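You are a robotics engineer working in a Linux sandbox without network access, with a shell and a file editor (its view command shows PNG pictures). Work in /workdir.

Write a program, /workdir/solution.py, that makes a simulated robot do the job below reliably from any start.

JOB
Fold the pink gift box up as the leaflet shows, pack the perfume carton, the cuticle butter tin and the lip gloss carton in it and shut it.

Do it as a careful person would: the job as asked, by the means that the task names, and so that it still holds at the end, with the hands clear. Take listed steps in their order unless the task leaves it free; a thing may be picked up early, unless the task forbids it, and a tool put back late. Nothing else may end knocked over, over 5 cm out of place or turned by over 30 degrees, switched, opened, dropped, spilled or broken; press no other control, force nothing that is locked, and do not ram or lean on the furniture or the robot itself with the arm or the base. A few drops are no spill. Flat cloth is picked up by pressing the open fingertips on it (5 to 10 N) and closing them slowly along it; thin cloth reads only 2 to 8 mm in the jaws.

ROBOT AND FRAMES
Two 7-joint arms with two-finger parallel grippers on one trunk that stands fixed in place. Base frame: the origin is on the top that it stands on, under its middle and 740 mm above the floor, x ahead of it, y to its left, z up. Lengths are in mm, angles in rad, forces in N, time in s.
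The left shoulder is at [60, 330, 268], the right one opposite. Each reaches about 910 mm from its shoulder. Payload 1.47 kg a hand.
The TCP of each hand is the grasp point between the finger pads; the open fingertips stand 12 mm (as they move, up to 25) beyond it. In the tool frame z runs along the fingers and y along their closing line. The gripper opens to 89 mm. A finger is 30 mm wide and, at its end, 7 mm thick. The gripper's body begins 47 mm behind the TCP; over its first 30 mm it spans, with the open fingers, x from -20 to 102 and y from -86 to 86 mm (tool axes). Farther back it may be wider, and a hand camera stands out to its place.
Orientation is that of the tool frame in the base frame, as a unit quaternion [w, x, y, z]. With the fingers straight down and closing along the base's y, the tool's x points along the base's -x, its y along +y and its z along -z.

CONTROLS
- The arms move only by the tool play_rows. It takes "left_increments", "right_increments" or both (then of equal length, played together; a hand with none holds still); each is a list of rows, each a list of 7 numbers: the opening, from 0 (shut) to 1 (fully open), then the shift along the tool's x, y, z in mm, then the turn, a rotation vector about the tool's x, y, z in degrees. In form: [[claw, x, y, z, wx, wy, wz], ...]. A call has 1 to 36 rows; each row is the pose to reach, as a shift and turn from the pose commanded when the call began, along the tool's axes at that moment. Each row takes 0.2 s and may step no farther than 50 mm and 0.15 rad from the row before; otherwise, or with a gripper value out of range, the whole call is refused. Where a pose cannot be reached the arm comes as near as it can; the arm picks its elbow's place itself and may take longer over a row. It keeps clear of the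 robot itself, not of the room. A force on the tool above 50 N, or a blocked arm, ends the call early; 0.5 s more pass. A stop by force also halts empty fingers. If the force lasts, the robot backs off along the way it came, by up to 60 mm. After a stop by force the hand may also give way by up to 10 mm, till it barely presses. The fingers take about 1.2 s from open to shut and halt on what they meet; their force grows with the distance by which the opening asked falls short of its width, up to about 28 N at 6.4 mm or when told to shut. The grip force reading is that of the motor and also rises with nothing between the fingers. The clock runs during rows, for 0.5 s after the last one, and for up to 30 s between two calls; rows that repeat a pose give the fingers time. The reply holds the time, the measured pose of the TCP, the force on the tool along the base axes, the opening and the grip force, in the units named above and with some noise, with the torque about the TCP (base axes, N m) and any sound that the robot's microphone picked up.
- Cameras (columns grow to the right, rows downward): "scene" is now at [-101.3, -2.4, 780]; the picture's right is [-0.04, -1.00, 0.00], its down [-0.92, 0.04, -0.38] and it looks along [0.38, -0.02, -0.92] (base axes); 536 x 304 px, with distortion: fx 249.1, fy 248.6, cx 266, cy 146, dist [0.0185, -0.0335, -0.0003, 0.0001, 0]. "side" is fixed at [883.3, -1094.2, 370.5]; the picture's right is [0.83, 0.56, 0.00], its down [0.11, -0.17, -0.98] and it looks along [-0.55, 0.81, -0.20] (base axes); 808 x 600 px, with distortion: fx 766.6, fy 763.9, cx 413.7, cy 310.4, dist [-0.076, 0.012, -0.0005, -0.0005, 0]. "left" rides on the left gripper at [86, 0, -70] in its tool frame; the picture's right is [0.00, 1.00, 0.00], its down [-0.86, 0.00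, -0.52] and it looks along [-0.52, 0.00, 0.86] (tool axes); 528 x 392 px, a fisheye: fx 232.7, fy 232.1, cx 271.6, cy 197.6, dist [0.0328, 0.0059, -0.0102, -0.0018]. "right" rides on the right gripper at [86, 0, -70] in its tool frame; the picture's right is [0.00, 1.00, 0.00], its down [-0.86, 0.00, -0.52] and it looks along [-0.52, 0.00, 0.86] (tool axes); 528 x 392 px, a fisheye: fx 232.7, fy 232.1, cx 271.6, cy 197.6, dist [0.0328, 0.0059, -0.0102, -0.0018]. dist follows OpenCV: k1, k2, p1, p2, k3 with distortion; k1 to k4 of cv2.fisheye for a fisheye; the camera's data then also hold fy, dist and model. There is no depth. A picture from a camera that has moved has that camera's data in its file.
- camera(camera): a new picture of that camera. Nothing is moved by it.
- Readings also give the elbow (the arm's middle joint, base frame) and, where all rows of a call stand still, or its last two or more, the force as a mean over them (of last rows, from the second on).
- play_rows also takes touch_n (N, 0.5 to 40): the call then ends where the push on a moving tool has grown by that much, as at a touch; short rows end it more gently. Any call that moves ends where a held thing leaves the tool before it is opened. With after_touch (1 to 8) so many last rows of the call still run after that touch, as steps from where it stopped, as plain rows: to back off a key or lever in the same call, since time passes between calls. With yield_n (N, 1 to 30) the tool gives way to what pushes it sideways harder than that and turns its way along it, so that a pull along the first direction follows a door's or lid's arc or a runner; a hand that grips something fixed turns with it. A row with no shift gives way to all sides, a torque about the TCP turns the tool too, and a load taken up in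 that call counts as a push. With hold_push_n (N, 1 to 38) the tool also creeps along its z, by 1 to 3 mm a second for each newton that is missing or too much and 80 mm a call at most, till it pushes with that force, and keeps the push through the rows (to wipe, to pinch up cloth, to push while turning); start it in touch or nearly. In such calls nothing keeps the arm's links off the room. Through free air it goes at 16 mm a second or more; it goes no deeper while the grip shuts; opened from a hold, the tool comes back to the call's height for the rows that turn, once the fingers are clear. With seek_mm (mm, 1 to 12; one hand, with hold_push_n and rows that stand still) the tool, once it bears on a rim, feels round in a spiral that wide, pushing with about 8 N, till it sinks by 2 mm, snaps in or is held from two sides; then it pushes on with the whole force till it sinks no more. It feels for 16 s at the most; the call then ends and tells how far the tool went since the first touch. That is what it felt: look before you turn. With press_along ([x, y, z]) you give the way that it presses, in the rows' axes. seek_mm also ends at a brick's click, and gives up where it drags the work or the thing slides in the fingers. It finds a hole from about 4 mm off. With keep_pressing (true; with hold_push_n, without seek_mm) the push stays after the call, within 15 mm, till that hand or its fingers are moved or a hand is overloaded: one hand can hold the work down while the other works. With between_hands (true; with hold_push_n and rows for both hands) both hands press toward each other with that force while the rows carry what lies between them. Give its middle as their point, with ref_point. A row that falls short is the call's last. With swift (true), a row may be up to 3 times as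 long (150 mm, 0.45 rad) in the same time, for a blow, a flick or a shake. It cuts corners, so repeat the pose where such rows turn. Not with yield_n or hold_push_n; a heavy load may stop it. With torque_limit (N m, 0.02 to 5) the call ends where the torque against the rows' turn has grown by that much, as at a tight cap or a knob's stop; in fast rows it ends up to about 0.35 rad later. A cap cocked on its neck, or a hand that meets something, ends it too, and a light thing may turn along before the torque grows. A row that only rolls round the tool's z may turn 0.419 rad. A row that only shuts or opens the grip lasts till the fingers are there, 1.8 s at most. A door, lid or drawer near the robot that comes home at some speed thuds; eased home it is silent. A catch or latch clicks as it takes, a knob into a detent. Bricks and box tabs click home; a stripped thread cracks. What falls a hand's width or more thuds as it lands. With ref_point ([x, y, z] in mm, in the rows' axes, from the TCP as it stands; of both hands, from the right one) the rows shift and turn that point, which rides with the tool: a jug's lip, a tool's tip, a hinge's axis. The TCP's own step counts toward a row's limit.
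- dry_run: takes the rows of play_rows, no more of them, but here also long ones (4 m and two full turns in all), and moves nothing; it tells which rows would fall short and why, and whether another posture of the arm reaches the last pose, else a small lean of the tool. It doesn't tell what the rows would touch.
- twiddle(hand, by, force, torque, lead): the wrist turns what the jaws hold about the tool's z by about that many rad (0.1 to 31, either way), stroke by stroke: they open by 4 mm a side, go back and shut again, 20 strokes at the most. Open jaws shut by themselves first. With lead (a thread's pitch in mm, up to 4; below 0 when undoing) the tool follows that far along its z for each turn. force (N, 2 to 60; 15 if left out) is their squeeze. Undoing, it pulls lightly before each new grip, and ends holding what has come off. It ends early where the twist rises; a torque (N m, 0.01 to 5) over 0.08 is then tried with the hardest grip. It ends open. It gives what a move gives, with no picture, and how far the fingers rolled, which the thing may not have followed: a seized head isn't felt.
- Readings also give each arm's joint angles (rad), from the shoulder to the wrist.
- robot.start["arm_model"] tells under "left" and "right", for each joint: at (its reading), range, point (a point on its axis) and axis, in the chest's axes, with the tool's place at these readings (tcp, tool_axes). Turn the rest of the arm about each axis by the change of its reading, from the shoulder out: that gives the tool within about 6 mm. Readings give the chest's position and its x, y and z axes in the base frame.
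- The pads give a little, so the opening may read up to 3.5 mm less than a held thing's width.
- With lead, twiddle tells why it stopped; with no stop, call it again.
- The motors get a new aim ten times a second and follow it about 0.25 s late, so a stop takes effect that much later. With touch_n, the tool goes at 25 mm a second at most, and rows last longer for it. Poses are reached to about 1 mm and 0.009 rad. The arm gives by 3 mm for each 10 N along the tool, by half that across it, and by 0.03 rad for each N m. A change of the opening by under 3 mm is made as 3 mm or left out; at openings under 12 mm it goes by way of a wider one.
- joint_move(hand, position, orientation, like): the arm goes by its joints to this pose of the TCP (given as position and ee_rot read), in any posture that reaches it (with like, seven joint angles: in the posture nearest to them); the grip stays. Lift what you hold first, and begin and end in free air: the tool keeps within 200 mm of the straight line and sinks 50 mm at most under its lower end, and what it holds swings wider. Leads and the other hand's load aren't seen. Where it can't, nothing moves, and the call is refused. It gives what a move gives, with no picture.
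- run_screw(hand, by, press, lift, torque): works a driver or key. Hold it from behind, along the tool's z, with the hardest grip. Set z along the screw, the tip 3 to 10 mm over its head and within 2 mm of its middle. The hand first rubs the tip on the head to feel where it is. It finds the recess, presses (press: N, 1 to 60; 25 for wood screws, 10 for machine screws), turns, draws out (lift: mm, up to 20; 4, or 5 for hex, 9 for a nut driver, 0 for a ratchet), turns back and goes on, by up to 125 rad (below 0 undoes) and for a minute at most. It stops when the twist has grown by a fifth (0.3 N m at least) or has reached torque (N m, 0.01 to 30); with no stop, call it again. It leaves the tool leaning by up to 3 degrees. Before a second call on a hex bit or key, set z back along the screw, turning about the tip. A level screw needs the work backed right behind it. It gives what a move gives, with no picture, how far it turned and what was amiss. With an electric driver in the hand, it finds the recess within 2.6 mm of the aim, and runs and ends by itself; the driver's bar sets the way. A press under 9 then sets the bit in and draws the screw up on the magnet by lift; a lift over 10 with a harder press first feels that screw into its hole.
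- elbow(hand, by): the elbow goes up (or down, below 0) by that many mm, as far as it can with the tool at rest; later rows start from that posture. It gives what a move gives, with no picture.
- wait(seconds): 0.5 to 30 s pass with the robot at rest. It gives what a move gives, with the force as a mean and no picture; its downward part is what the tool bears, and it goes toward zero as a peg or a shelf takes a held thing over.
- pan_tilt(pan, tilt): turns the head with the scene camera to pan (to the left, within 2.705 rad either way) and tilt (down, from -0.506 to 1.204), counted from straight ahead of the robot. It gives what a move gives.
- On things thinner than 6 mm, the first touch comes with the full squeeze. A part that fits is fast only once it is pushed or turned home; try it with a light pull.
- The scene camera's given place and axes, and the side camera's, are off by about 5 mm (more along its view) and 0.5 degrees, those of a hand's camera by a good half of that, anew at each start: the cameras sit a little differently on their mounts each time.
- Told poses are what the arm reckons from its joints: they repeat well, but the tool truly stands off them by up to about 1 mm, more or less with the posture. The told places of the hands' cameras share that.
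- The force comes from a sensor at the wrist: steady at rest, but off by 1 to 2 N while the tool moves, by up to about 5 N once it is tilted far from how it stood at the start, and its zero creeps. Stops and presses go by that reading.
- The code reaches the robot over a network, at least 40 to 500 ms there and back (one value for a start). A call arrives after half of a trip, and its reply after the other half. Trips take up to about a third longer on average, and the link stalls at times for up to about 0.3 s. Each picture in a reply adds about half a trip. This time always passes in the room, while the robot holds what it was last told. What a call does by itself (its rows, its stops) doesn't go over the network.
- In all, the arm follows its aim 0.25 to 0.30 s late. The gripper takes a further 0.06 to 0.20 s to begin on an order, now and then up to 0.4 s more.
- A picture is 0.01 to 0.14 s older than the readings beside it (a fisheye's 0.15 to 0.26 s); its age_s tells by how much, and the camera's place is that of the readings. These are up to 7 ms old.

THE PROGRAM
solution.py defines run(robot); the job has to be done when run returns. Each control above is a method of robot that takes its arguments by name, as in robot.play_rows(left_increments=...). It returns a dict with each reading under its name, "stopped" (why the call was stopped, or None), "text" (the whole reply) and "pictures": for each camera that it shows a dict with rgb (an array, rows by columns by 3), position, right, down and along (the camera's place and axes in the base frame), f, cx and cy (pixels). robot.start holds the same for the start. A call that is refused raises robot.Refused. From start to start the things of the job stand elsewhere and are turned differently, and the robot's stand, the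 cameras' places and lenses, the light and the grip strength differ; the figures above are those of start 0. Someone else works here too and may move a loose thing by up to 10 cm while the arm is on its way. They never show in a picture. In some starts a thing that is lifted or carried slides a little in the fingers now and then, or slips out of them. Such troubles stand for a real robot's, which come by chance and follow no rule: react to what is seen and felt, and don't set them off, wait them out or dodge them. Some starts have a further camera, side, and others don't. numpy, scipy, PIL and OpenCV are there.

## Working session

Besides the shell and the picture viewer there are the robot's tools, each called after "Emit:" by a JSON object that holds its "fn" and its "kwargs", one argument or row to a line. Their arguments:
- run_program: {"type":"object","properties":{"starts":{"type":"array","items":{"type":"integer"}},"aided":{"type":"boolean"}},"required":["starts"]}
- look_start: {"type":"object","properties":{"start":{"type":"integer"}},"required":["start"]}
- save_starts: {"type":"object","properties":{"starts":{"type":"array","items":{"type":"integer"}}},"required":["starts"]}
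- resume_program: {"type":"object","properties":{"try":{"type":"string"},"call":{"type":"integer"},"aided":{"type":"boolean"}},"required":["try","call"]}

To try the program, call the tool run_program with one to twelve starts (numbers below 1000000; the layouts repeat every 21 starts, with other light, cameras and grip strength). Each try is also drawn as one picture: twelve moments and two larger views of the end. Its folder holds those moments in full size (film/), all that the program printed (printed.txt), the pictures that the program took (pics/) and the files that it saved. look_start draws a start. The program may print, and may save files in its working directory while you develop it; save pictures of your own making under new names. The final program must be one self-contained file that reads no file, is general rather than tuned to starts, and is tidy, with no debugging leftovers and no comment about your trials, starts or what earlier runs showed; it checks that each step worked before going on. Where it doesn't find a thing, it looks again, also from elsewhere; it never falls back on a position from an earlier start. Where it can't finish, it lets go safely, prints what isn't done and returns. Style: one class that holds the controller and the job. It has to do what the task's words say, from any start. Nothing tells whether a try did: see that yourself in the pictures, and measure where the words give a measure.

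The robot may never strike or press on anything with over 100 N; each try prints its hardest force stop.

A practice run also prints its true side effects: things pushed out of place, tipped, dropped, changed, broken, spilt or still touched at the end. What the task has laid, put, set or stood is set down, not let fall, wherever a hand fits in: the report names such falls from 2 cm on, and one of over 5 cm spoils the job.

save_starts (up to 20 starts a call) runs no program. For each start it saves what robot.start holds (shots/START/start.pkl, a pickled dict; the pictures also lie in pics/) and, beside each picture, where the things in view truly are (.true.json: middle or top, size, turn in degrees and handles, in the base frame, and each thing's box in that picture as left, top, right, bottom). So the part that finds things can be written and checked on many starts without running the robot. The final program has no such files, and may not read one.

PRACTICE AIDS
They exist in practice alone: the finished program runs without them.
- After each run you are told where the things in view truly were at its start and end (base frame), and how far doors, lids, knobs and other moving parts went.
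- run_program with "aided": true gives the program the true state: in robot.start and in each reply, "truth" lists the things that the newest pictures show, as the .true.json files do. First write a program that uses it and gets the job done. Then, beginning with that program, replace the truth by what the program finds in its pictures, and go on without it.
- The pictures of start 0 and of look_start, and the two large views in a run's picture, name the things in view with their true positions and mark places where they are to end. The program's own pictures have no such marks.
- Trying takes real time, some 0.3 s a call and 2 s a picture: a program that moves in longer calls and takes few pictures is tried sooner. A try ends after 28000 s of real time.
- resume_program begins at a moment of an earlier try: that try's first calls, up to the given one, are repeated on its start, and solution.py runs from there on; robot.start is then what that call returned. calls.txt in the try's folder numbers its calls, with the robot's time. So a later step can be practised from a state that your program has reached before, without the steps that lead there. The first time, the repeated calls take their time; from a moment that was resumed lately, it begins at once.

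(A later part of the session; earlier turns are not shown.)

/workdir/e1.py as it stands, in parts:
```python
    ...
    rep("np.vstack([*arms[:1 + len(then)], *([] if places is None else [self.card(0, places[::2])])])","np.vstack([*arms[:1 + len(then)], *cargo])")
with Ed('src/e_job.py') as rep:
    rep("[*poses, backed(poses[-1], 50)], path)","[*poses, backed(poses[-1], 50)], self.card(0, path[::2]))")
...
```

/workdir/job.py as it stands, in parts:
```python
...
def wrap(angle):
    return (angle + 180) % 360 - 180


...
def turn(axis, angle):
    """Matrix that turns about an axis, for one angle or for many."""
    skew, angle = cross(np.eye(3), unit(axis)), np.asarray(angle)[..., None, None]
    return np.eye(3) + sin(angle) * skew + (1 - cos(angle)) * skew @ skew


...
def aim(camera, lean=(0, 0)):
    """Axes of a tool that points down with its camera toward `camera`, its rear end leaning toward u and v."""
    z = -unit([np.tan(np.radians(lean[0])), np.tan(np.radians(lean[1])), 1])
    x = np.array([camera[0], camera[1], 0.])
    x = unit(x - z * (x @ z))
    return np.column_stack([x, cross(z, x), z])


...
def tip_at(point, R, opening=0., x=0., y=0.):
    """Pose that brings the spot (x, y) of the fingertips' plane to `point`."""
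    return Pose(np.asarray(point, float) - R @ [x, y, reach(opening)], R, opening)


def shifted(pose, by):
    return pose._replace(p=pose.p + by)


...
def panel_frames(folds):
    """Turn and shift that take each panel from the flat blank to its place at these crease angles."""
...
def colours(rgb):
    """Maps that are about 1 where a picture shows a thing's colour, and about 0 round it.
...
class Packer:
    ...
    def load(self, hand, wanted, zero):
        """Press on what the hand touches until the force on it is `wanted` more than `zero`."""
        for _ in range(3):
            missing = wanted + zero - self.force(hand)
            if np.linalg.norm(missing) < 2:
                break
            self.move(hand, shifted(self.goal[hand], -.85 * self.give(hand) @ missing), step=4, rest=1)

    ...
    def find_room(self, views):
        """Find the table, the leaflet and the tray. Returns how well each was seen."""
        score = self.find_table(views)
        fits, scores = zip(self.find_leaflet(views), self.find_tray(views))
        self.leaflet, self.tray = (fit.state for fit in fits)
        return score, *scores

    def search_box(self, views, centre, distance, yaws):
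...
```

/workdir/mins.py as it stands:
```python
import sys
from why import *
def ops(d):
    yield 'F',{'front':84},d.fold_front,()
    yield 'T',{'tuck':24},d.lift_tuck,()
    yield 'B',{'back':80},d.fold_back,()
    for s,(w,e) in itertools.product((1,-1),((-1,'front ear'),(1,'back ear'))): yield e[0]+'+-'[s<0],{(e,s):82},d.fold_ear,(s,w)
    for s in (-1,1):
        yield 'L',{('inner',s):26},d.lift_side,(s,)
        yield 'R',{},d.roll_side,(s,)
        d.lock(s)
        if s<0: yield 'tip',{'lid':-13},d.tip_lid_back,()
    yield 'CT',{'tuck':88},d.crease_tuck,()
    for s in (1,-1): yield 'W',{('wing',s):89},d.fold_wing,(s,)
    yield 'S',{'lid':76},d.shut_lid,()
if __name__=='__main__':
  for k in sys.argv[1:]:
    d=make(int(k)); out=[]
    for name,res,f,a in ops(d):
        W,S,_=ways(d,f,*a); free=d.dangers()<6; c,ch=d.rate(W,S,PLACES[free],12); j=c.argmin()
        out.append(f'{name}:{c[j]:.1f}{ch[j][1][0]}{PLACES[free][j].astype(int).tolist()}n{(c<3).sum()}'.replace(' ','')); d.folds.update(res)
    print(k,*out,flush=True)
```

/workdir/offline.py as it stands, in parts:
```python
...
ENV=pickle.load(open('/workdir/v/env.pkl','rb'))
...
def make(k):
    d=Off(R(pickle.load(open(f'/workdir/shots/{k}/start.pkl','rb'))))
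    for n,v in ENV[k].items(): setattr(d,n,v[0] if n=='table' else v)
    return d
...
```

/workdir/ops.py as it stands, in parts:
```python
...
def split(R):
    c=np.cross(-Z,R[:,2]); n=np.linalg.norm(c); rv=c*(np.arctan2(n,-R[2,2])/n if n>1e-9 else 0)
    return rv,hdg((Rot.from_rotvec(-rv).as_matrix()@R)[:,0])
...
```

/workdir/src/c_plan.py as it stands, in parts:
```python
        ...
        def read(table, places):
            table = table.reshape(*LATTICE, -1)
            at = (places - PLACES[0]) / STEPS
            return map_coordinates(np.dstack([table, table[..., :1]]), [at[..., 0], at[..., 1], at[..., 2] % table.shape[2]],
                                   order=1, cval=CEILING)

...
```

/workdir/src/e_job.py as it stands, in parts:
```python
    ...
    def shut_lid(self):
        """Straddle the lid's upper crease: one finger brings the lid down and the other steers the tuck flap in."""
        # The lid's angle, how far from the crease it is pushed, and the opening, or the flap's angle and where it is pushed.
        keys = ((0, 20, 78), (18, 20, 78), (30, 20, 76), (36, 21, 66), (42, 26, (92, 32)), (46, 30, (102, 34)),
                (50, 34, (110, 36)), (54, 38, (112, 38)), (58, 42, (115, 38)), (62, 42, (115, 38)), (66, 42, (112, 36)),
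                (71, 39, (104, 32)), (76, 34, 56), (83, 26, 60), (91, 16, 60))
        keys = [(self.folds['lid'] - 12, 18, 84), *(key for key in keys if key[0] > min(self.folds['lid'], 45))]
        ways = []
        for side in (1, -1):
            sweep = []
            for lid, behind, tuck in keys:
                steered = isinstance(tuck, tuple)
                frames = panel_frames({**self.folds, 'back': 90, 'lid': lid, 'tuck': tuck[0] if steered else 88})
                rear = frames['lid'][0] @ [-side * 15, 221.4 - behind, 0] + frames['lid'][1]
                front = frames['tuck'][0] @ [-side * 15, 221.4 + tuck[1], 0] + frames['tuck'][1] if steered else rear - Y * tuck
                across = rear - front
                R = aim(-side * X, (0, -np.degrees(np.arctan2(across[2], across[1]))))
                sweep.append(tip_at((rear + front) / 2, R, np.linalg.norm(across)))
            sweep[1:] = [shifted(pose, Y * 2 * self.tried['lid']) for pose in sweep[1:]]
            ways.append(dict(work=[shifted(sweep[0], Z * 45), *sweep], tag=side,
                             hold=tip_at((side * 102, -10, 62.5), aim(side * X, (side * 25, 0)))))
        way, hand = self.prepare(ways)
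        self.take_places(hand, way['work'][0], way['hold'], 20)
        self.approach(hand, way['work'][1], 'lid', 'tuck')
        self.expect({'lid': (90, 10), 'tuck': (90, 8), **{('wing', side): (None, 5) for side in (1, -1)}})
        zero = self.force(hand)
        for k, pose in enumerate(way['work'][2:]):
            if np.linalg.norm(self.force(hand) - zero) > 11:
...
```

```bash
cd /workdir; export OMP_NUM_THREADS=1; cat > /tmp/e2.py <<'E'
from ed import Ed
import re
s=open('src/e_job.py').read()
a=s.index("        # The lid's angle, how far from the crease"); b=s.index("            ways.append(dict(work=[shifted(sweep[0], Z * 45)")
s=s[:a]+'''        # The lid's angle, how far from that crease the rear finger pushes it, the opening and the hand's tilt.
        keys = ((0, 20, 78, 0), (18, 20, 78, 0), (30, 20, 75, 0), (36, 21, 66, 0), (42, 26, 42.7, 4), (46, 30, 42.7, 11),
                (50, 34, 42.7, 17), (54, 38, 46.2, 20), (58, 42, 46.2, 21), (62, 42, 46.2, 24), (66, 42, 46.2, 25),
                (71, 39, 54, 0), (76, 34, 58, 0), (83, 26, 61, 0), (91, 16, 61, 0))
        keys = [(self.folds['lid'] - 12, 18, 84, 0), *(key for key in keys if key[0] > min(self.folds['lid'], 45))]
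        ways = []
        for side in (1, -1):
            sweep = []
            for lid, behind, opening, tilt in keys:
                turned, shift = panel_frames({'back': 90, 'lid': lid})['lid']
                rear = turned @ [-side * 15, 221.4 - behind, 0] + shift + Y * 2 * self.tried['lid']
                sweep.append(tip_at(rear - turn(X, tilt) @ Y * opening / 2, aim(-side * X, (0, -tilt)), opening))
'''+s[b:]
open('src/e_job.py','w').write(s)
E
python /tmp/e2.py; python build.py; sed -n '/def shut_lid/,/def press_lid/p' src/e_job.py
cat > t14.py <<'E'
from offline import *
import glob
np.set_printoptions(precision=1,suppress=True,linewidth=200)
for f in sorted(glob.glob('runs/08[56]*/surveyviews.pkl')):
    n=int(f.split('start')[1].split('/')[0]); k=n%21
    V=pickle.load(open(f,'rb'))[:8]
    for v in V: v['maps']=colours(v['rgb'])
    d=make(k if k in ENV else 0); tl,tt=d.leaflet,d.tray; d.locked=set()
    d.place,sc=d.search_box(V,(100,0),560,np.arange(0,360,6))
    s=d.find_room(V)
    print(n,np.round([sc,*s],2).tolist(),wrap(d.leaflet-tl),(d.tray-tt)[:2],flush=True)
E
time python t14.py
```

```text
    def shut_lid(self):
        """Straddle the lid's upper crease: one finger brings the lid down and the other steers the tuck flap in."""
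        # The lid's angle, how far from that crease the rear finger pushes it, the opening and the hand's tilt.
        keys = ((0, 20, 78, 0), (18, 20, 78, 0), (30, 20, 75, 0), (36, 21, 66, 0), (42, 26, 42.7, 4), (46, 30, 42.7, 11),
                (50, 34, 42.7, 17), (54, 38, 46.2, 20), (58, 42, 46.2, 21), (62, 42, 46.2, 24), (66, 42, 46.2, 25),
                (71, 39, 54, 0), (76, 34, 58, 0), (83, 26, 61, 0), (91, 16, 61, 0))
        keys = [(self.folds['lid'] - 12, 18, 84, 0), *(key for key in keys if key[0] > min(self.folds['lid'], 45))]
        ways = []
        for side in (1, -1):
            sweep = []
            for lid, behind, opening, tilt in keys:
                turned, shift = panel_frames({'back': 90, 'lid': lid})['lid']
                rear = turned @ [-side * 15, 221.4 - behind, 0] + shift + Y * 2 * self.tried['lid']
                sweep.append(tip_at(rear - turn(X, tilt) @ Y * opening / 2, aim(-side * X, (0, -tilt)), opening))
            ways.append(dict(work=[shifted(sweep[0], Z * 45), *sweep], tag=side,
                             hold=tip_at((side * 102, -10, 62.5), aim(side * X, (side * 25, 0)))))
        way, hand = self.prepare(ways)
        self.take_places(hand, way['work'][0], way['hold'], 20)
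        self.approach(hand, way['work'][1], 'lid', 'tuck')
        self.expect({'lid': (90, 10), 'tuck': (90, 8), **{('wing', side): (None, 5) for side in (1, -1)}})
        zero = self.force(hand)
        for k, pose in enumerate(way['work'][2:]):
            if np.linalg.norm(self.force(hand) - zero) > 11:
                self.tried['lid'] += 1
                self.expect({'lid': (40, 25)})
                raise Blocked('the tuck flap has landed on the front wall')
            self.follow(hand, [pose], step=8, rest=1)
            self.note('shut', keys[k + 1][0], self.reading[hand + '_gripper_force'])
        self.wait(4)
        self.withdraw(hand, 50)
        self.note('released')
        self.let_up(OTHER[hand])

    def press_lid(self):
14 [0.9700000286102295, 1.0800000429153442, 0.9900000095367432, 2.4800000190734863] [-3.3  1.5 -0.2] [2. 2.]
18 [0.8899999856948853, 0.8700000047683716, 1.0, 2.4600000381469727] [-2.6  4.3 -0.4] [ 5.1 -2.6]
4 [1.0099999904632568, 1.0399999618530273, 0.949999988079071, 2.4600000381469727] [ 3.4  0.7 -0.1] [-2.   2.2]
100 [1.0299999713897705, 1.0099999904632568, 1.1299999952316284, 2.4700000286102295] [-3.  -6.6 -0.5] [0.7 4.3]
103 [1.0, 1.059999942779541, 1.0800000429153442, 2.4600000381469727] [-12.5   8.2  -3.3] [ 0.4 -0.4]
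66 [0.9100000262260437, 1.0, 1.1100000143051147, 2.430000066757202] [-0.1  0.5 -0.1] [ 3.7 -2.7]
67 [0.8999999761581421, 1.059999942779541, 1.0800000429153442, 2.450000047683716] [ 4.9 -0.1 -0.5] [ 2.3 -6.2]
69 [1.0199999809265137, 1.2699999809265137, 1.059999942779541, 2.240000009536743] [-1.4 -0.7  0.5] [11.2  2.8]
70 [0.8100000023841858, 1.0, 1.0, 2.3399999141693115] [1.9 2.1 0.2] [ 5.6 -4.6]
72 [1.0700000524520874, 1.3300000429153442, 0.8999999761581421, 1.8899999856948853] [ 0.4  0.9 -0.3] [10.   0.8]
74 [0.8799999952316284, 0.9599999785423279, 0.800000011920929, 2.299999952316284] [-1.7  5.  -0.2] [4.1 4.8]
81 [0.8999999761581421, 0.9399999976158142, 0.7900000214576721, 2.3299999237060547] [ 0.3  2.8 -0.2] [ 2.6 -0.9]
86 [0.9300000071525574, 0.9900000095367432, 0.4399999976158142, 2.259999990463257] [ 1.  -4.4 -0. ] [-1.7 -1.4]
real	0m9.304s
user	0m9.129s
sys	0m0.124s
```

```bash
cd /workdir; export OMP_NUM_THREADS=1; time timeout 500 python mins.py 9 6
```

```text
9 F:1.2l[280,-20,120]n45 T:0.3l[180,-60,345]n184 B:0.3r[180,-20,240]n178 f+:0.1l[300,120,90]n289 b+:0.1l[300,120,90]n138 f-:0.1r[300,200,90]n451 b-:0.1r[220,440,120]n308 L:0.0r[260,420,120]n235 R:0.2r[300,100,105]n208 tip:0.3r[280,60,105]n610 L:0.1r[300,440,285]n277 R:0.3l[260,80,90]n123 CT:0.1l[400,300,15]n1442 W:0.2l[340,-40,60]n280 W:0.1r[340,280,120]n253 S:0.3l[380,300,225]n321
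6 F:1.2l[200,-140,150]n12 T:0.5l[140,-200,345]n53 B:0.6r[140,-120,240]n15 f+:0.3l[240,-20,75]n107 b+:0.1l[240,-20,75]n43 f-:0.2r[240,60,90]n164 b-:0.3r[260,20,105]n103 L:0.3r[240,100,90]n47 R:0.4r[260,20,105]n106 tip:0.3r[260,20,105]n443 L:0.1l[240,-20,75]n43 R:0.4l[260,-40,90]n20 CT:0.1r[280,80,240]n1037 W:0.7r[260,-100,330]n62 W:0.3r[320,220,120]n185 S:0.5l[360,200,30]n226
real	0m58.052s
user	0m57.562s
sys	0m0.480s
```

```bash
cd /workdir; cp -r src v/src_1135; cp v/whole_solution.py solution.py; cat solution.py
```

```text
import sys; sys.path.insert(0,'/workdir')
from aid import *
@main(Aided)
def run(d):
    whole(d)
```

Emit:
{"fn": "run_program", "kwargs": {
  "starts": [66,72,86,115,118,123,125,120,121,122,116,110],
  "aided": true
}}

```text
start 66: the program ran to its end; ended at 2281 s after 890 calls; force stops 0; side effects: none; picture: runs/087_start66/film.png
truly, at the start (base frame, mm): pink gift box middle [98.0, -140.0, 2.0], turned -87.0 degrees; perfume carton middle [205.0, -554.0, 13.0], turned 116.0 degrees; pink gift box inside top [102.0, -140.0, 3.0], turned -87.0 degrees; cuticle butter tin middle [277.0, -519.0, 13.0], turned 116.0 degrees; lip gloss carton middle [142.0, -585.0, 13.0], turned 116.0 degrees; gift box leaflet middle [482.0, -169.0, 133.0], turned -89.0 degrees; pink gift box tuck flap middle [347.0, -126.0, 2.0], turned to -0.0 degrees (shut 90.0, open 0.0); pink gift box left lid wing middle [262.0, -26.0, 2.0], turned to 0.0 degrees (shut 90.0, open 0.0); pink gift box lid middle [267.0, -131.0, 2.0], turned to -0.0 degrees (shut 90.0, open 0.0); present tray middle [214.0, -550.0, 5.0], turned 116.0 degrees; pink gift box right lid wing middle [273.0, -236.0, 2.0], turned to 0.0 degrees (shut 90.0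, open 0.0); pink gift box left back ear middle [176.0, -22.0, 2.0], turned to 0.0 degrees (shut 90.0, open 0.0); pink gift box back wall middle [184.0, -136.0, 2.0], turned to -0.0 degrees (shut 90.0, open 0.0); pink gift box right back ear middle [188.0, -249.0, 2.0], turned to 0.0 degrees (shut 90.0, open 0.0); pink gift box right inner wall middle [109.0, -334.0, 2.0], turned to 0.0 degrees (shut 90.0, open 0.0); pink gift box left outer wall middle [91.0, -15.0, 2.0], turned to -0.0 degrees (shut 90.0, open 0.0)
truly, at the end (base frame, mm): pink gift box middle [302.0, -200.0, 2.0], turned 91.0 degrees; pink gift box inside top [298.0, -200.0, 3.0], turned 91.0 degrees; cuticle butter tin middle [283.0, -202.0, 12.0], turned -92.0 degrees; lip gloss carton middle [299.0, -256.0, 12.0], turned -178.0 degrees; pink gift box right wall top middle [300.0, -110.0, 64.0], turned to 94.0 degrees (shut 90.0, open 0.0); pink gift box right lid wing middle [299.0, -118.0, 39.0], turned to 89.1 degrees (shut 90.0, open 0.0); pink gift box right outer wall middle [300.0, -107.0, 33.0], turned to 89.6 degrees (shut 90.0, open 0.0); pink gift box right inner wall middle [301.0, -114.0, 33.0], turned to 85.3 degrees (shut 90.0, open 0.0); pink gift box right front ear middle [331.0, -110.0, 32.0], turned to 89.5 degrees (shut 90.0, open 0.0); pink gift box lid middle [301.0, -200.0, 62.0], turned to 91.3 degrees (shut 90.0, open 0.0); pink gift box back wall middle [248.0, -201.0, 33.0], turned to 91.2 degrees (shut 90.0, open 0.0); pink gift box tuck flap middle [353.0, -200.0, 32.0], turned to 88.3 degrees (shut 90.0, open 0.0); pink gift box front wall middle [356.0, -200.0, 33.0], turned to 89.2 degrees (shut 90.0, open 0.0); gift box leaflet middle [483.0, -167.0, 133.0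], turned -89.0 degrees; pink gift box left wall top middle [303.0, -290.0, 64.0], turned to 92.1 degrees (shut 90.0, open 0.0); pink gift box left lid wing middle [301.0, -283.0, 39.0], turned to 89.0 degrees (shut 90.0, open 0.0)
truly, parts that move: pink gift box tuck flap turns from 90 (shut) to 0 (open) degrees: -0 at the start, -0 to 145.5 on the way, 88.3 at the end; pink gift box left lid wing turns from 90 (shut) to 0 (open) degrees: 0 at the start, 0 to 150.9 on the way, 89 at the end; pink gift box lid turns from 90 (shut) to 0 (open) degrees: -0 at the start, -35.1 to 91.3 on the way, 91.3 at the end; pink gift box right lid wing turns from 90 (shut) to 0 (open) degrees: 0 at the start, -4.3 to 151.6 on the way, 89.1 at the end; pink gift box left back ear turns from 90 (shut) to 0 (open) degrees: 0 at the start, -4.2 to 137.5 on the way, 89.5 at the end; pink gift box back wall turns from 90 (shut) to 0 (open) degrees: -0 at the start, -0.1 to 137.5 on the way, 91.2 at the end; pink gift box right back ear turns from 90 (shut) to 0 (open) degrees: 0 at the start, -1.1 to 135.3 on the way, 89.5 at the end; pink gift box right inner wall turns from 90 (shut) to 0 (open) degrees: 0 at the start, 0 to 108.2 on the way, 85.3 at the end

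start 72: the program ran to its end; ended at 1286 s after 538 calls; force stops 0; side effects: none; picture: runs/087_start72/film.png
truly, at the start (base frame, mm): pink gift box middle [184.0, -114.0, 2.0], turned 56.0 degrees; perfume carton middle [505.0, 158.0, 13.0], turned -65.0 degrees; pink gift box inside top [181.0, -111.0, 3.0], turned 56.0 degrees; cuticle butter tin middle [432.0, 125.0, 13.0], turned -65.0 degrees; lip gloss carton middle [569.0, 187.0, 13.0], turned -65.0 degrees; pink gift box right front ear middle [318.0, -66.0, 2.0], turned to -0.0 degrees (shut 90.0, open 0.0); pink gift box front wall middle [255.0, -161.0, 2.0], turned to 0.0 degrees (shut 90.0, open 0.0); pink gift box right outer wall middle [254.0, -10.0, 2.0], turned to -0.0 degrees (shut 90.0, open 0.0); pink gift box right wall top middle [273.0, 19.0, 2.0], turned to 0.0 degrees (shut 90.0, open 0.0); pink gift box right inner wall middle [292.0, 48.0, 2.0], turned to 0.0 degrees (shut 90.0, open 0.0); present tray middle [496.0, 154.0, 5.0], turned -65.0 degrees; pink gift box right back ear middle [178.0, 28.0, 2.0], turned to 0.0 degrees (shut 90.0, open 0.0); pink gift box left front ear middle [191.0, -255.0, 2.0], turned to -0.0 degrees (shut 90.0, open 0.0); pink gift box back wall middle [113.0, -66.0, 2.0], turned to -0.0 degrees (shut 90.0, open 0.0); pink gift box left outer wall middle [115.0, -218.0, 2.0], turned to -0.0 degrees (shut 90.0, open 0.0); pink gift box right lid wing middle [102.0, 68.0, 2.0], turned to 0.0 degrees (shut 90.0, open 0.0)
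truly, at the end (base frame, mm): pink gift box middle [242.0, 2.0, 2.0], turned 75.0 degrees; perfume carton middle [223.0, -46.0, 12.0], turned -15.0 degrees; pink gift box inside top [238.0, 3.0, 3.0], turned 75.0 degrees; cuticle butter tin middle [430.0, 138.0, 13.0], turned -70.0 degrees; lip gloss carton middle [571.0, 191.0, 13.0], turned -70.0 degrees; present tray middle [496.0, 163.0, 5.0], turned -70.0 degrees; pink gift box front wall middle [294.0, -12.0, 33.0], turned to 90.0 degrees (shut 90.0, open 0.0); pink gift box left front ear middle [248.0, -93.0, 32.0], turned to 89.5 degrees (shut 90.0, open 0.0); pink gift box right front ear middle [295.0, 81.0, 32.0], turned to 89.5 degrees (shut 90.0, open 0.0); pink gift box right wall top middle [265.0, 89.0, 64.0], turned to 94.6 degrees (shut 90.0, open 0.0); pink gift box left wall top middle [219.0, -86.0, 64.0], turned to 91.2 degrees (shut 90.0, open 0.0); pink gift box right outer wall middle [266.0, 92.0, 33.0], turned to 89.6 degrees (shut 90.0, open 0.0); pink gift box right inner wall middle [264.0, 85.0, 33.0], turned to 84.7 degrees (shut 90.0, open 0.0); pink gift box left outer wall middle [218.0, -89.0, 33.0], turned to 89.6 degrees (shut 90.0, open 0.0); pink gift box left inner wall middle [220.0, -82.0, 33.0], turned to 88.1 degrees (shut 90.0, open 0.0); pink gift box right lid wing middle [200.0, 122.0, 114.0], turned to 0.3 degrees (shut 90.0, open 0.0)
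truly, parts that move: pink gift box right front ear turns from 90 (shut) to 0 (open) degrees: -0 at the start, -11.3 to 142.3 on the way, 89.5 at the end; pink gift box front wall turns from 90 (shut) to 0 (open) degrees: 0 at the start, 0 to 140.4 on the way, 90 at the end; pink gift box right outer wall turns from 90 (shut) to 0 (open) degrees: -0 at the start, -0 to 90.4 on the way, 89.6 at the end; pink gift box right wall top turns from 90 (shut) to 0 (open) degrees: 0 at the start, 0 to 97.9 on the way, 94.6 at the end; pink gift box right inner wall turns from 90 (shut) to 0 (open) degrees: 0 at the start, 0 to 109.6 on the way, 84.7 at the end; pink gift box right back ear turns from 90 (shut) to 0 (open) degrees: 0 at the start, -1 to 137.4 on the way, 89.5 at the end; pink gift box left front ear turns from 90 (shut) to 0 (open) degrees: -0 at the start, -11.3 to 137.1 on the way, 89.5 at the end; pink gift box back wall turns from 90 (shut) to 0 (open) degrees: -0 at the start, -0.1 to 140.2 on the way, 89.1 at the end

start 86: the program ran to its end; ended at 2119 s after 896 calls; force stops 0; side effects: none; picture: runs/087_start86/film.png
truly, at the start (base frame, mm): pink gift box middle [100.0, -158.0, 2.0], turned -94.0 degrees; perfume carton middle [186.0, -546.0, 13.0], turned -83.0 degrees; pink gift box inside top [104.0, -158.0, 3.0], turned -94.0 degrees; cuticle butter tin middle [107.0, -556.0, 13.0], turned -83.0 degrees; lip gloss carton middle [256.0, -538.0, 13.0], turned -83.0 degrees; gift box leaflet middle [492.0, -152.0, 133.0], turned -94.0 degrees; present tray middle [177.0, -548.0, 5.0], turned -83.0 degrees; pink gift box left lid wing middle [277.0, -65.0, 2.0], turned to 0.0 degrees (shut 90.0, open 0.0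); pink gift box tuck flap middle [349.0, -175.0, 2.0], turned to -0.0 degrees (shut 90.0, open 0.0); pink gift box lid middle [269.0, -170.0, 2.0], turned to -0.0 degrees (shut 90.0, open 0.0); pink gift box left back ear middle [192.0, -50.0, 2.0], turned to 0.0 degrees (shut 90.0, open 0.0); pink gift box right inner wall middle [87.0, -352.0, 2.0], turned to 0.0 degrees (shut 90.0, open 0.0); pink gift box back wall middle [186.0, -164.0, 2.0], turned to -0.0 degrees (shut 90.0, open 0.0); pink gift box right wall top middle [89.0, -318.0, 2.0], turned to 0.0 degrees (shut 90.0, open 0.0); pink gift box right lid wing middle [262.0, -275.0, 2.0], turned to 0.0 degrees (shut 90.0, open 0.0); pink gift box left outer wall middle [109.0, -33.0, 2.0], turned to -0.0 degrees (shut 90.0, open 0.0)
truly, at the end (base frame, mm): pink gift box middle [300.0, -200.0, 2.0], turned 90.0 degrees; perfume carton middle [289.0, -146.0, 12.0], turned 0.0 degrees; cuticle butter tin middle [276.0, -204.0, 12.0], turned -52.0 degrees; pink gift box left wall top middle [301.0, -290.0, 64.0], turned to 92.4 degrees (shut 90.0, open 0.0); pink gift box left lid wing middle [300.0, -283.0, 39.0], turned to 89.0 degrees (shut 90.0, open 0.0); pink gift box left outer wall middle [301.0, -294.0, 33.0], turned to 89.6 degrees (shut 90.0, open 0.0); pink gift box left inner wall middle [301.0, -287.0, 33.0], turned to 86.9 degrees (shut 90.0, open 0.0); pink gift box left back ear middle [272.0, -291.0, 31.0], turned to 89.5 degrees (shut 90.0, open 0.0); pink gift box lid middle [300.0, -200.0, 62.0], turned to 91.2 degrees (shut 90.0, open 0.0); gift box leaflet middle [493.0, -153.0, 133.0], turned -94.0 degrees; pink gift box front wall middle [355.0, -200.0, 33.0], turned to 89.2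 degrees (shut 90.0, open 0.0); pink gift box tuck flap middle [352.0, -200.0, 32.0], turned to 88.4 degrees (shut 90.0, open 0.0); pink gift box back wall middle [247.0, -201.0, 33.0], turned to 91.2 degrees (shut 90.0, open 0.0); pink gift box right wall top middle [299.0, -110.0, 64.0], turned to 93.3 degrees (shut 90.0, open 0.0); pink gift box right lid wing middle [299.0, -118.0, 39.0], turned to 89.0 degrees (shut 90.0, open 0.0); pink gift box right front ear middle [330.0, -110.0, 32.0], turned to 89.5 degrees (shut 90.0, open 0.0)
truly, parts that move: pink gift box left lid wing turns from 90 (shut) to 0 (open) degrees: 0 at the start, 0 to 151.6 on the way, 89 at the end; pink gift box tuck flap turns from 90 (shut) to 0 (open) degrees: -0 at the start, -0 to 143.7 on the way, 88.4 at the end; pink gift box lid turns from 90 (shut) to 0 (open) degrees: -0 at the start, -35.5 to 91.3 on the way, 91.2 at the end; pink gift box left back ear turns from 90 (shut) to 0 (open) degrees: 0 at the start, -8.1 to 139.6 on the way, 89.5 at the end; pink gift box right inner wall turns from 90 (shut) to 0 (open) degrees: 0 at the start, 0 to 109.2 on the way, 86 at the end; pink gift box back wall turns from 90 (shut) to 0 (open) degrees: -0 at the start, -0.1 to 140.1 on the way, 91.2 at the end; pink gift box right wall top turns from 90 (shut) to 0 (open) degrees: 0 at the start, 0 to 95 on the way, 93.3 at the end; pink gift box right lid wing turns from 90 (shut) to 0 (open) degrees: 0 at the start, 0 to 151.7 on the way, 89 at the end

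start 115: the program ran to its end; ended at 2210 s after 852 calls; force stops 0; side effects: none; picture: runs/087_start115/film.png
truly, at the start (base frame, mm): pink gift box middle [117.0, -132.0, 2.0], turned 82.0 degrees; perfume carton middle [372.0, 78.0, 13.0], turned 108.0 degrees; pink gift box inside top [113.0, -131.0, 3.0], turned 82.0 degrees; cuticle butter tin middle [448.0, 103.0, 13.0], turned 108.0 degrees; lip gloss carton middle [305.0, 56.0, 13.0], turned 108.0 degrees; present tray middle [381.0, 81.0, 5.0], turned 108.0 degrees; pink gift box right front ear middle [216.0, -31.0, 2.0], turned to -0.0 degrees (shut 90.0, open 0.0); pink gift box right inner wall middle [145.0, 61.0, 2.0], turned to 0.0 degrees (shut 90.0, open 0.0); pink gift box right wall top middle [140.0, 27.0, 2.0], turned to 0.0 degrees (shut 90.0, open 0.0); pink gift box right outer wall middle [135.0, -8.0, 2.0], turned to -0.0 degrees (shut 90.0, open 0.0)
truly, at the end (base frame, mm): pink gift box middle [282.0, -82.0, 2.0], turned 135.0 degrees; perfume carton middle [234.0, -48.0, 12.0], turned 45.0 degrees; pink gift box inside top [279.0, -85.0, 3.0], turned 135.0 degrees; cuticle butter tin middle [265.0, -99.0, 12.0], turned 43.0 degrees; lip gloss carton middle [316.0, -122.0, 12.0], turned 46.0 degrees; pink gift box left wall top middle [345.0, -145.0, 65.0], turned to 90.7 degrees (shut 90.0, open 0.0); pink gift box left outer wall middle [348.0, -148.0, 33.0], turned to 89.6 degrees (shut 90.0, open 0.0); pink gift box left lid wing middle [339.0, -140.0, 39.0], turned to 90.8 degrees (shut 90.0, open 0.0); pink gift box left inner wall middle [343.0, -143.0, 33.0], turned to 88.6 degrees (shut 90.0, open 0.0); present tray middle [380.0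, 91.0, 5.0], turned 104.0 degrees; pink gift box left front ear middle [367.0, -124.0, 32.0], turned to 89.5 degrees (shut 90.0, open 0.0); pink gift box back wall middle [244.0, -119.0, 33.0], turned to 91.2 degrees (shut 90.0, open 0.0); pink gift box lid middle [281.0, -82.0, 63.0], turned to 91.0 degrees (shut 90.0, open 0.0); pink gift box right front ear middle [239.0, 4.0, 32.0], turned to 89.5 degrees (shut 90.0, open 0.0); pink gift box right wall top middle [218.0, -18.0, 64.0], turned to 94.1 degrees (shut 90.0, open 0.0); pink gift box front wall middle [320.0, -43.0, 33.0], turned to 89.2 degrees (shut 90.0, open 0.0)
truly, parts that move: pink gift box right front ear turns from 90 (shut) to 0 (open) degrees: -0 at the start, -9.1 to 136.4 on the way, 89.5 at the end; pink gift box right inner wall turns from 90 (shut) to 0 (open) degrees: 0 at the start, -0.1 to 108.3 on the way, 85.2 at the end; pink gift box right wall top turns from 90 (shut) to 0 (open) degrees: 0 at the start, -3.2 to 95.2 on the way, 94.1 at the end; pink gift box right outer wall turns from 90 (shut) to 0 (open) degrees: -0 at the start, -0 to 90.4 on the way, 89.6 at the end; pink gift box right back ear turns from 90 (shut) to 0 (open) degrees: 0 at the start, -1 to 137.7 on the way, 89.5 at the end; pink gift box front wall turns from 90 (shut) to 0 (open) degrees: 0 at the start, 0 to 139.3 on the way, 89.2 at the end; pink gift box back wall turns from 90 (shut) to 0 (open) degrees: -0 at the start, -0.1 to 140.6 on the way, 91.2 at the end; pink gift box lid turns from 90 (shut) to 0 (open) degrees: -0 at the start, -34.8 to 91.3 on the way, 91 at the end

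start 118: the program ran to its end; ended at 1912 s after 784 calls; force stops 0; side effects: none; picture: runs/087_start118/film.png
truly, at the start (base frame, mm): pink gift box middle [152.0, -106.0, 2.0], turned 107.0 degrees; perfume carton middle [224.0, 256.0, 13.0], turned 180.0 degrees; pink gift box inside top [148.0, -108.0, 3.0], turned 107.0 degrees; cuticle butter tin middle [225.0, 336.0, 13.0], turned 180.0 degrees; lip gloss carton middle [223.0, 186.0, 13.0], turned 180.0 degrees; pink gift box front wall middle [234.0, -82.0, 2.0], turned to 0.0 degrees (shut 90.0, open 0.0); pink gift box right front ear middle [200.0, 27.0, 2.0], turned to -0.0 degrees (shut 90.0, open 0.0); pink gift box left front ear middle [265.0, -191.0, 2.0], turned to -0.0 degrees (shut 90.0, open 0.0); present tray middle [224.0, 266.0, 5.0], turned 180.0 degrees; pink gift box right outer wall middle [116.0, 13.0, 2.0], turned to -0.0 degrees (shut 90.0, open 0.0); pink gift box left outer wall middle [188.0, -226.0, 2.0], turned to -0.0 degrees (shut 90.0, open 0.0); pink gift box right wall top middle [106.0, 47.0, 2.0], turned to 0.0 degrees (shut 90.0, open 0.0); pink gift box left wall top middle [198.0, -260.0, 2.0], turned to 0.0 degrees (shut 90.0, open 0.0)
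truly, at the end (base frame, mm): pink gift box middle [199.0, -99.0, 2.0], turned -165.0 degrees; perfume carton middle [253.0, -93.0, 12.0], turned -75.0 degrees; pink gift box inside top [200.0, -103.0, 3.0], turned -165.0 degrees; cuticle butter tin middle [204.0, -122.0, 12.0], turned -107.0 degrees; lip gloss carton middle [149.0, -117.0, 12.0], turned -75.0 degrees; pink gift box left wall top middle [286.0, -76.0, 65.0], turned to 90.6 degrees (shut 90.0, open 0.0); pink gift box lid middle [199.0, -99.0, 62.0], turned to 91.3 degrees (shut 90.0, open 0.0); pink gift box left lid wing middle [279.0, -79.0, 39.0], turned to 89.0 degrees (shut 90.0, open 0.0); pink gift box left inner wall middle [283.0, -76.0, 34.0], turned to 88.8 degrees (shut 90.0, open 0.0); pink gift box left outer wall middle [289.0, -75.0, 33.0], turned to 89.6 degrees (shut 90.0, open 0.0); pink gift box left front ear middle [278.0, -46.0, 32.0], turned to 89.5 degrees (shut 90.0, open 0.0); pink gift box left back ear middle [294.0, -104.0, 31.0], turned to 89.5 degrees (shut 90.0, open 0.0); pink gift box front wall middle [185.0, -46.0, 33.0], turned to 89.3 degrees (shut 90.0, open 0.0); pink gift box tuck flap middle [186.0, -49.0, 32.0], turned to 88.3 degrees (shut 90.0, open 0.0); pink gift box back wall middle [213.0, -151.0, 33.0], turned to 91.1 degrees (shut 90.0, open 0.0); pink gift box right wall top middle [112.0, -122.0, 64.0], turned to 93.6 degrees (shut 90.0, open 0.0)
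truly, parts that move: pink gift box front wall turns from 90 (shut) to 0 (open) degrees: 0 at the start, 0 to 141.7 on the way, 89.3 at the end; pink gift box right front ear turns from 90 (shut) to 0 (open) degrees: -0 at the start, -14 to 138.9 on the way, 89.5 at the end; pink gift box left front ear turns from 90 (shut) to 0 (open) degrees: -0 at the start, -14 to 133.5 on the way, 89.5 at the end; pink gift box right outer wall turns from 90 (shut) to 0 (open) degrees: -0 at the start, -0.1 to 90.4 on the way, 89.6 at the end; pink gift box left outer wall turns from 90 (shut) to 0 (open) degrees: -0 at the start, -0 to 90.4 on the way, 89.6 at the end; pink gift box right wall top turns from 90 (shut) to 0 (open) degrees: 0 at the start, -0.9 to 98 on the way, 93.6 at the end; pink gift box left wall top turns from 90 (shut) to 0 (open) degrees: 0 at the start, 0 to 97.9 on the way, 90.6 at the end; pink gift box left inner wall turns from 90 (shut) to 0 (open) degrees: 0 at the start, 0 to 108.3 on the way, 88.8 at the end

start 123: the program ran to its end; ended at 2384 s after 969 calls; force stops 0; side effects: none; picture: runs/087_start123/film.png
truly, at the start (base frame, mm): pink gift box middle [55.0, -163.0, 2.0], turned -84.0 degrees; perfume carton middle [92.0, -523.0, 13.0], turned -71.0 degrees; pink gift box inside top [59.0, -163.0, 3.0], turned -84.0 degrees; cuticle butter tin middle [16.0, -549.0, 13.0], turned -71.0 degrees; lip gloss carton middle [158.0, -501.0, 13.0], turned -71.0 degrees; gift box leaflet middle [434.0, -154.0, 133.0], turned -81.0 degrees; pink gift box tuck flap middle [303.0, -135.0, 2.0], turned to -0.0 degrees (shut 90.0, open 0.0); pink gift box left lid wing middle [211.0, -39.0, 2.0], turned to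 0.0 degrees (shut 90.0, open 0.0); pink gift box lid middle [223.0, -144.0, 2.0], turned to -0.0 degrees (shut 90.0, open 0.0); present tray middle [82.0, -527.0, 5.0], turned -71.0 degrees; pink gift box right lid wing middle [235.0, -248.0, 2.0], turned to 0.0 degrees (shut 90.0, open 0.0); pink gift box left back ear middle [125.0, -41.0, 2.0], turned to 0.0 degrees (shut 90.0, open 0.0); pink gift box back wall middle [140.0, -153.0, 2.0], turned to -0.0 degrees (shut 90.0, open 0.0); pink gift box right back ear middle [151.0, -267.0, 2.0], turned to 0.0 degrees (shut 90.0, open 0.0)
truly, at the end (base frame, mm): pink gift box middle [193.0, -99.0, 2.0], turned -164.0 degrees; perfume carton middle [146.0, -123.0, 12.0], turned 104.0 degrees; cuticle butter tin middle [207.0, -120.0, 12.0], turned 66.0 degrees; gift box leaflet middle [435.0, -154.0, 133.0], turned -82.0 degrees; pink gift box back wall middle [208.0, -150.0, 33.0], turned to 91.2 degrees (shut 90.0, open 0.0); pink gift box left back ear middle [288.0, -103.0, 31.0], turned to 89.5 degrees (shut 90.0, open 0.0); pink gift box left wall top middle [280.0, -75.0, 64.0], turned to 92.0 degrees (shut 90.0, open 0.0); pink gift box left lid wing middle [273.0, -78.0, 39.0], turned to 89.7 degrees (shut 90.0, open 0.0); pink gift box lid middle [193.0, -99.0, 62.0], turned to 91.1 degrees (shut 90.0, open 0.0); pink gift box left inner wall middle [277.0, -76.0, 33.0], turned to 87.3 degrees (shut 90.0, open 0.0); pink gift box left outer wall middle [283.0, -74.0, 33.0], turned to 89.6 degrees (shut 90.0, open 0.0); pink gift box left front ear middle [272.0, -45.0, 32.0], turned to 89.5 degrees (shut 90.0, open 0.0); pink gift box right back ear middle [115.0, -152.0, 31.0], turned to 89.5 degrees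 (shut 90.0, open 0.0); pink gift box right wall top middle [106.0, -123.0, 65.0], turned to 90.3 degrees (shut 90.0, open 0.0); pink gift box right lid wing middle [115.0, -122.0, 39.0], turned to 89.6 degrees (shut 90.0, open 0.0); pink gift box right inner wall middle [110.0, -122.0, 34.0], turned to 89.0 degrees (shut 90.0, open 0.0)
truly, parts that move: pink gift box tuck flap turns from 90 (shut) to 0 (open) degrees: -0 at the start, -0 to 141.9 on the way, 88.5 at the end; pink gift box left lid wing turns from 90 (shut) to 0 (open) degrees: 0 at the start, 0 to 152.9 on the way, 89.7 at the end; pink gift box lid turns from 90 (shut) to 0 (open) degrees: -0 at the start, -34.8 to 91.3 on the way, 91.1 at the end; pink gift box right lid wing turns from 90 (shut) to 0 (open) degrees: 0 at the start, 0 to 151.5 on the way, 89.6 at the end; pink gift box left back ear turns from 90 (shut) to 0 (open) degrees: 0 at the start, -7.8 to 140.1 on the way, 89.5 at the end; pink gift box back wall turns from 90 (shut) to 0 (open) degrees: -0 at the start, -0.1 to 139.9 on the way, 91.2 at the end; pink gift box right back ear turns from 90 (shut) to 0 (open) degrees: 0 at the start, -1 to 136.4 on the way, 89.5 at the end; pink gift box right outer wall turns from 90 (shut) to 0 (open) degrees: -0 at the start, -0 to 90.4 on the way, 89.6 at the end

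start 125: the program ran to its end; ended at 2354 s after 962 calls; force stops 1, the hardest at 50 N; side effects: none; picture: runs/087_start125/film.png
truly, at the start (base frame, mm): pink gift box middle [157.0, 149.0, 2.0], turned 106.0 degrees; perfume carton middle [94.0, 492.0, 13.0], turned -85.0 degrees; pink gift box inside top [153.0, 147.0, 3.0], turned 106.0 degrees; cuticle butter tin middle [14.0, 484.0, 13.0], turned -85.0 degrees; lip gloss carton middle [163.0, 498.0, 13.0], turned -85.0 degrees; present tray middle [84.0, 491.0, 5.0], turned -85.0 degrees; pink gift box left front ear middle [269.0, 62.0, 2.0], turned to -0.0 degrees (shut 90.0, open 0.0); pink gift box front wall middle [239.0, 172.0, 2.0], turned to 0.0 degrees (shut 90.0, open 0.0); pink gift box left wall top middle [200.0, -5.0, 2.0], turned to 0.0 degrees (shut 90.0, open 0.0); pink gift box left outer wall middle [191.0, 28.0, 2.0], turned to -0.0 degrees (shut 90.0, open 0.0); pink gift box left inner wall middle [210.0, -38.0, 2.0], turned to 0.0 degrees (shut 90.0, open 0.0); pink gift box right inner wall middle [104.0, 335.0, 2.0], turned to 0.0 degrees (shut 90.0, open 0.0); pink gift box right wall top middle [114.0, 302.0, 2.0], turned to 0.0 degrees (shut 90.0, open 0.0); pink gift box right front ear middle [207.0, 281.0, 2.0], turned to -0.0 degrees (shut 90.0, open 0.0); pink gift box right outer wall middle [123.0, 269.0, 2.0], turned to -0.0 degrees (shut 90.0, open 0.0); pink gift box left back ear middle [107.0, 16.0, 2.0], turned to 0.0 degrees (shut 90.0, open 0.0)
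truly, at the end (base frame, mm): pink gift box middle [177.0, 60.0, 2.0], turned -150.0 degrees; perfume carton middle [223.0, 78.0, 12.0], turned -60.0 degrees; pink gift box inside top [179.0, 56.0, 3.0], turned -150.0 degrees; lip gloss carton middle [131.0, 30.0, 12.0], turned -64.0 degrees; pink gift box left wall top middle [255.0, 105.0, 64.0], turned to 91.5 degrees (shut 90.0, open 0.0); pink gift box lid middle [177.0, 59.0, 65.0], turned to 88.4 degrees (shut 90.0, open 0.0); pink gift box left lid wing middle [249.0, 101.0, 42.0], turned to 89.0 degrees (shut 90.0, open 0.0); pink gift box left front ear middle [240.0, 131.0, 32.0], turned to 89.5 degrees (shut 90.0, open 0.0); pink gift box left inner wall middle [252.0, 103.0, 33.0], turned to 87.8 degrees (shut 90.0, open 0.0); pink gift box left outer wall middle [258.0, 106.0, 33.0], turned to 89.6 degrees (shut 90.0, open 0.0); pink gift box tuck flap middle [152.0, 104.0, 37.0], turned to 91.2 degrees (shut 90.0, open 0.0); pink gift box front wall middle [150.0, 107.0, 33.0], turned to 89.2 degrees (shut 90.0, open 0.0); pink gift box left back ear middle [270.0, 79.0, 31.0], turned to 89.5 degrees (shut 90.0, open 0.0); pink gift box back wall middle [204.0, 13.0, 33.0], turned to 91.1 degrees (shut 90.0, open 0.0); pink gift box right wall top middle [99.0, 15.0, 64.0], turned to 93.4 degrees (shut 90.0, open 0.0); pink gift box right lid wing middle [106.0, 19.0, 42.0], turned to 89.0 degrees (shut 90.0, open 0.0)
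truly, parts that move: pink gift box left front ear turns from 90 (shut) to 0 (open) degrees: -0 at the start, -7 to 136.6 on the way, 89.5 at the end; pink gift box front wall turns from 90 (shut) to 0 (open) degrees: 0 at the start, 0 to 138.3 on the way, 89.2 at the end; pink gift box left wall top turns from 90 (shut) to 0 (open) degrees: 0 at the start, 0 to 97.3 on the way, 91.5 at the end; pink gift box left outer wall turns from 90 (shut) to 0 (open) degrees: -0 at the start, -0 to 90.4 on the way, 89.6 at the end; pink gift box left inner wall turns from 90 (shut) to 0 (open) degrees: 0 at the start, 0 to 108.5 on the way, 87.8 at the end; pink gift box right inner wall turns from 90 (shut) to 0 (open) degrees: 0 at the start, 0 to 107.9 on the way, 85.9 at the end; pink gift box right wall top turns from 90 (shut) to 0 (open) degrees: 0 at the start, -0.9 to 96.8 on the way, 93.4 at the end; pink gift box right front ear turns from 90 (shut) to 0 (open) degrees: -0 at the start, -7 to 139.2 on the way, 89.5 at the end

start 120: the program ran to its end; ended at 1930 s after 725 calls; force stops 0; side effects: none; picture: runs/087_start120/film.png
truly, at the start (base frame, mm): pink gift box middle [209.0, -132.0, 2.0], turned 101.0 degrees; perfume carton middle [111.0, 189.0, 13.0], turned 90.0 degrees; pink gift box inside top [205.0, -133.0, 3.0], turned 101.0 degrees; cuticle butter tin middle [191.0, 188.0, 13.0], turned 90.0 degrees; lip gloss carton middle [41.0, 189.0, 13.0], turned 90.0 degrees; pink gift box front wall middle [292.0, -115.0, 2.0], turned to 0.0 degrees (shut 90.0, open 0.0); pink gift box right front ear middle [269.0, -4.0, 2.0], turned to -0.0 degrees (shut 90.0, open 0.0); pink gift box left front ear middle [314.0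, -227.0, 2.0], turned to -0.0 degrees (shut 90.0, open 0.0); pink gift box right outer wall middle [184.0, -10.0, 2.0], turned to -0.0 degrees (shut 90.0, open 0.0); pink gift box left outer wall middle [234.0, -255.0, 2.0], turned to -0.0 degrees (shut 90.0, open 0.0); pink gift box right wall top middle [177.0, 25.0, 2.0], turned to 0.0 degrees (shut 90.0, open 0.0); pink gift box left wall top middle [240.0, -289.0, 2.0], turned to 0.0 degrees (shut 90.0, open 0.0); pink gift box right inner wall middle [170.0, 58.0, 2.0], turned to 0.0 degrees (shut 90.0, open 0.0); pink gift box back wall middle [125.0, -149.0, 2.0], turned to -0.0 degrees (shut 90.0, open 0.0); pink gift box left inner wall middle [247.0, -322.0, 2.0], turned to 0.0 degrees (shut 90.0, open 0.0); pink gift box right back ear middle [104.0, -37.0, 2.0], turned to 0.0 degrees (shut 90.0, open 0.0)
truly, at the end (base frame, mm): pink gift box middle [301.0, -178.0, 2.0], turned 90.0 degrees; perfume carton middle [288.0, -232.0, 12.0], turned -179.0 degrees; pink gift box inside top [297.0, -178.0, 3.0], turned 90.0 degrees; cuticle butter tin middle [278.0, -173.0, 12.0], turned 135.0 degrees; lip gloss carton middle [296.0, -122.0, 12.0], turned 178.0 degrees; pink gift box right wall top middle [300.0, -88.0, 64.0], turned to 94.4 degrees (shut 90.0, open 0.0); pink gift box right back ear middle [270.0, -88.0, 31.0], turned to 89.5 degrees (shut 90.0, open 0.0); pink gift box back wall middle [247.0, -178.0, 33.0], turned to 91.2 degrees (shut 90.0, open 0.0); pink gift box lid middle [300.0, -178.0, 62.0], turned to 91.3 degrees (shut 90.0, open 0.0); pink gift box right lid wing middle [299.0, -95.0, 39.0], turned to 89.0 degrees (shut 90.0, open 0.0); pink gift box right inner wall middle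 [300.0, -91.0, 33.0], turned to 84.9 degrees (shut 90.0, open 0.0); pink gift box right outer wall middle [300.0, -84.0, 33.0], turned to 89.6 degrees (shut 90.0, open 0.0); pink gift box right front ear middle [331.0, -88.0, 32.0], turned to 89.5 degrees (shut 90.0, open 0.0); pink gift box left wall top middle [301.0, -268.0, 64.0], turned to 91.9 degrees (shut 90.0, open 0.0); pink gift box left back ear middle [272.0, -268.0, 31.0], turned to 89.5 degrees (shut 90.0, open 0.0); pink gift box tuck flap middle [352.0, -178.0, 32.0], turned to 88.3 degrees (shut 90.0, open 0.0)
truly, parts that move: pink gift box front wall turns from 90 (shut) to 0 (open) degrees: 0 at the start, 0 to 140.6 on the way, 89.2 at the end; pink gift box right front ear turns from 90 (shut) to 0 (open) degrees: -0 at the start, -11.8 to 140.5 on the way, 89.5 at the end; pink gift box left front ear turns from 90 (shut) to 0 (open) degrees: -0 at the start, -11.8 to 140 on the way, 89.5 at the end; pink gift box right outer wall turns from 90 (shut) to 0 (open) degrees: -0 at the start, -0 to 90.4 on the way, 89.6 at the end; pink gift box left outer wall turns from 90 (shut) to 0 (open) degrees: -0 at the start, -0 to 90.4 on the way, 89.6 at the end; pink gift box right wall top turns from 90 (shut) to 0 (open) degrees: 0 at the start, -0.2 to 97.8 on the way, 94.4 at the end; pink gift box left wall top turns from 90 (shut) to 0 (open) degrees: 0 at the start, -1.1 to 97.7 on the way, 91.9 at the end; pink gift box right inner wall turns from 90 (shut) to 0 (open) degrees: 0 at the start, 0 to 105.4 on the way, 84.9 at the end

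start 121: the program ran to its end; ended at 2221 s after 840 calls; force stops 0; side effects: none; picture: runs/087_start121/film.png
truly, at the start (base frame, mm): pink gift box middle [87.0, -159.0, 2.0], turned -102.0 degrees; perfume carton middle [212.0, -532.0, 13.0], turned -14.0 degrees; pink gift box inside top [91.0, -160.0, 3.0], turned -102.0 degrees; cuticle butter tin middle [193.0, -610.0, 13.0], turned -14.0 degrees; lip gloss carton middle [228.0, -464.0, 13.0], turned -14.0 degrees; gift box leaflet middle [473.0, -268.0, 133.0], turned -97.0 degrees; pink gift box right lid wing middle [230.0, -298.0, 2.0], turned to 0.0 degrees (shut 90.0, open 0.0); pink gift box tuck flap middle [331.0, -213.0, 2.0], turned to -0.0 degrees (shut 90.0, open 0.0); present tray middle [209.0, -542.0, 5.0], turned -14.0 degrees; pink gift box lid middle [252.0, -195.0, 2.0], turned to -0.0 degrees (shut 90.0, open 0.0); pink gift box left lid wing middle [275.0, -93.0, 2.0], turned to 0.0 degrees (shut 90.0, open 0.0); pink gift box right back ear middle [145.0, -288.0, 2.0], turned to 0.0 degrees (shut 90.0, open 0.0); pink gift box back wall middle [171.0, -177.0, 2.0], turned to -0.0 degrees (shut 90.0, open 0.0); pink gift box left back ear middle [194.0, -66.0, 2.0], turned to 0.0 degrees (shut 90.0, open 0.0); pink gift box right outer wall middle [60.0, -281.0, 2.0], turned to -0.0 degrees (shut 90.0, open 0.0)
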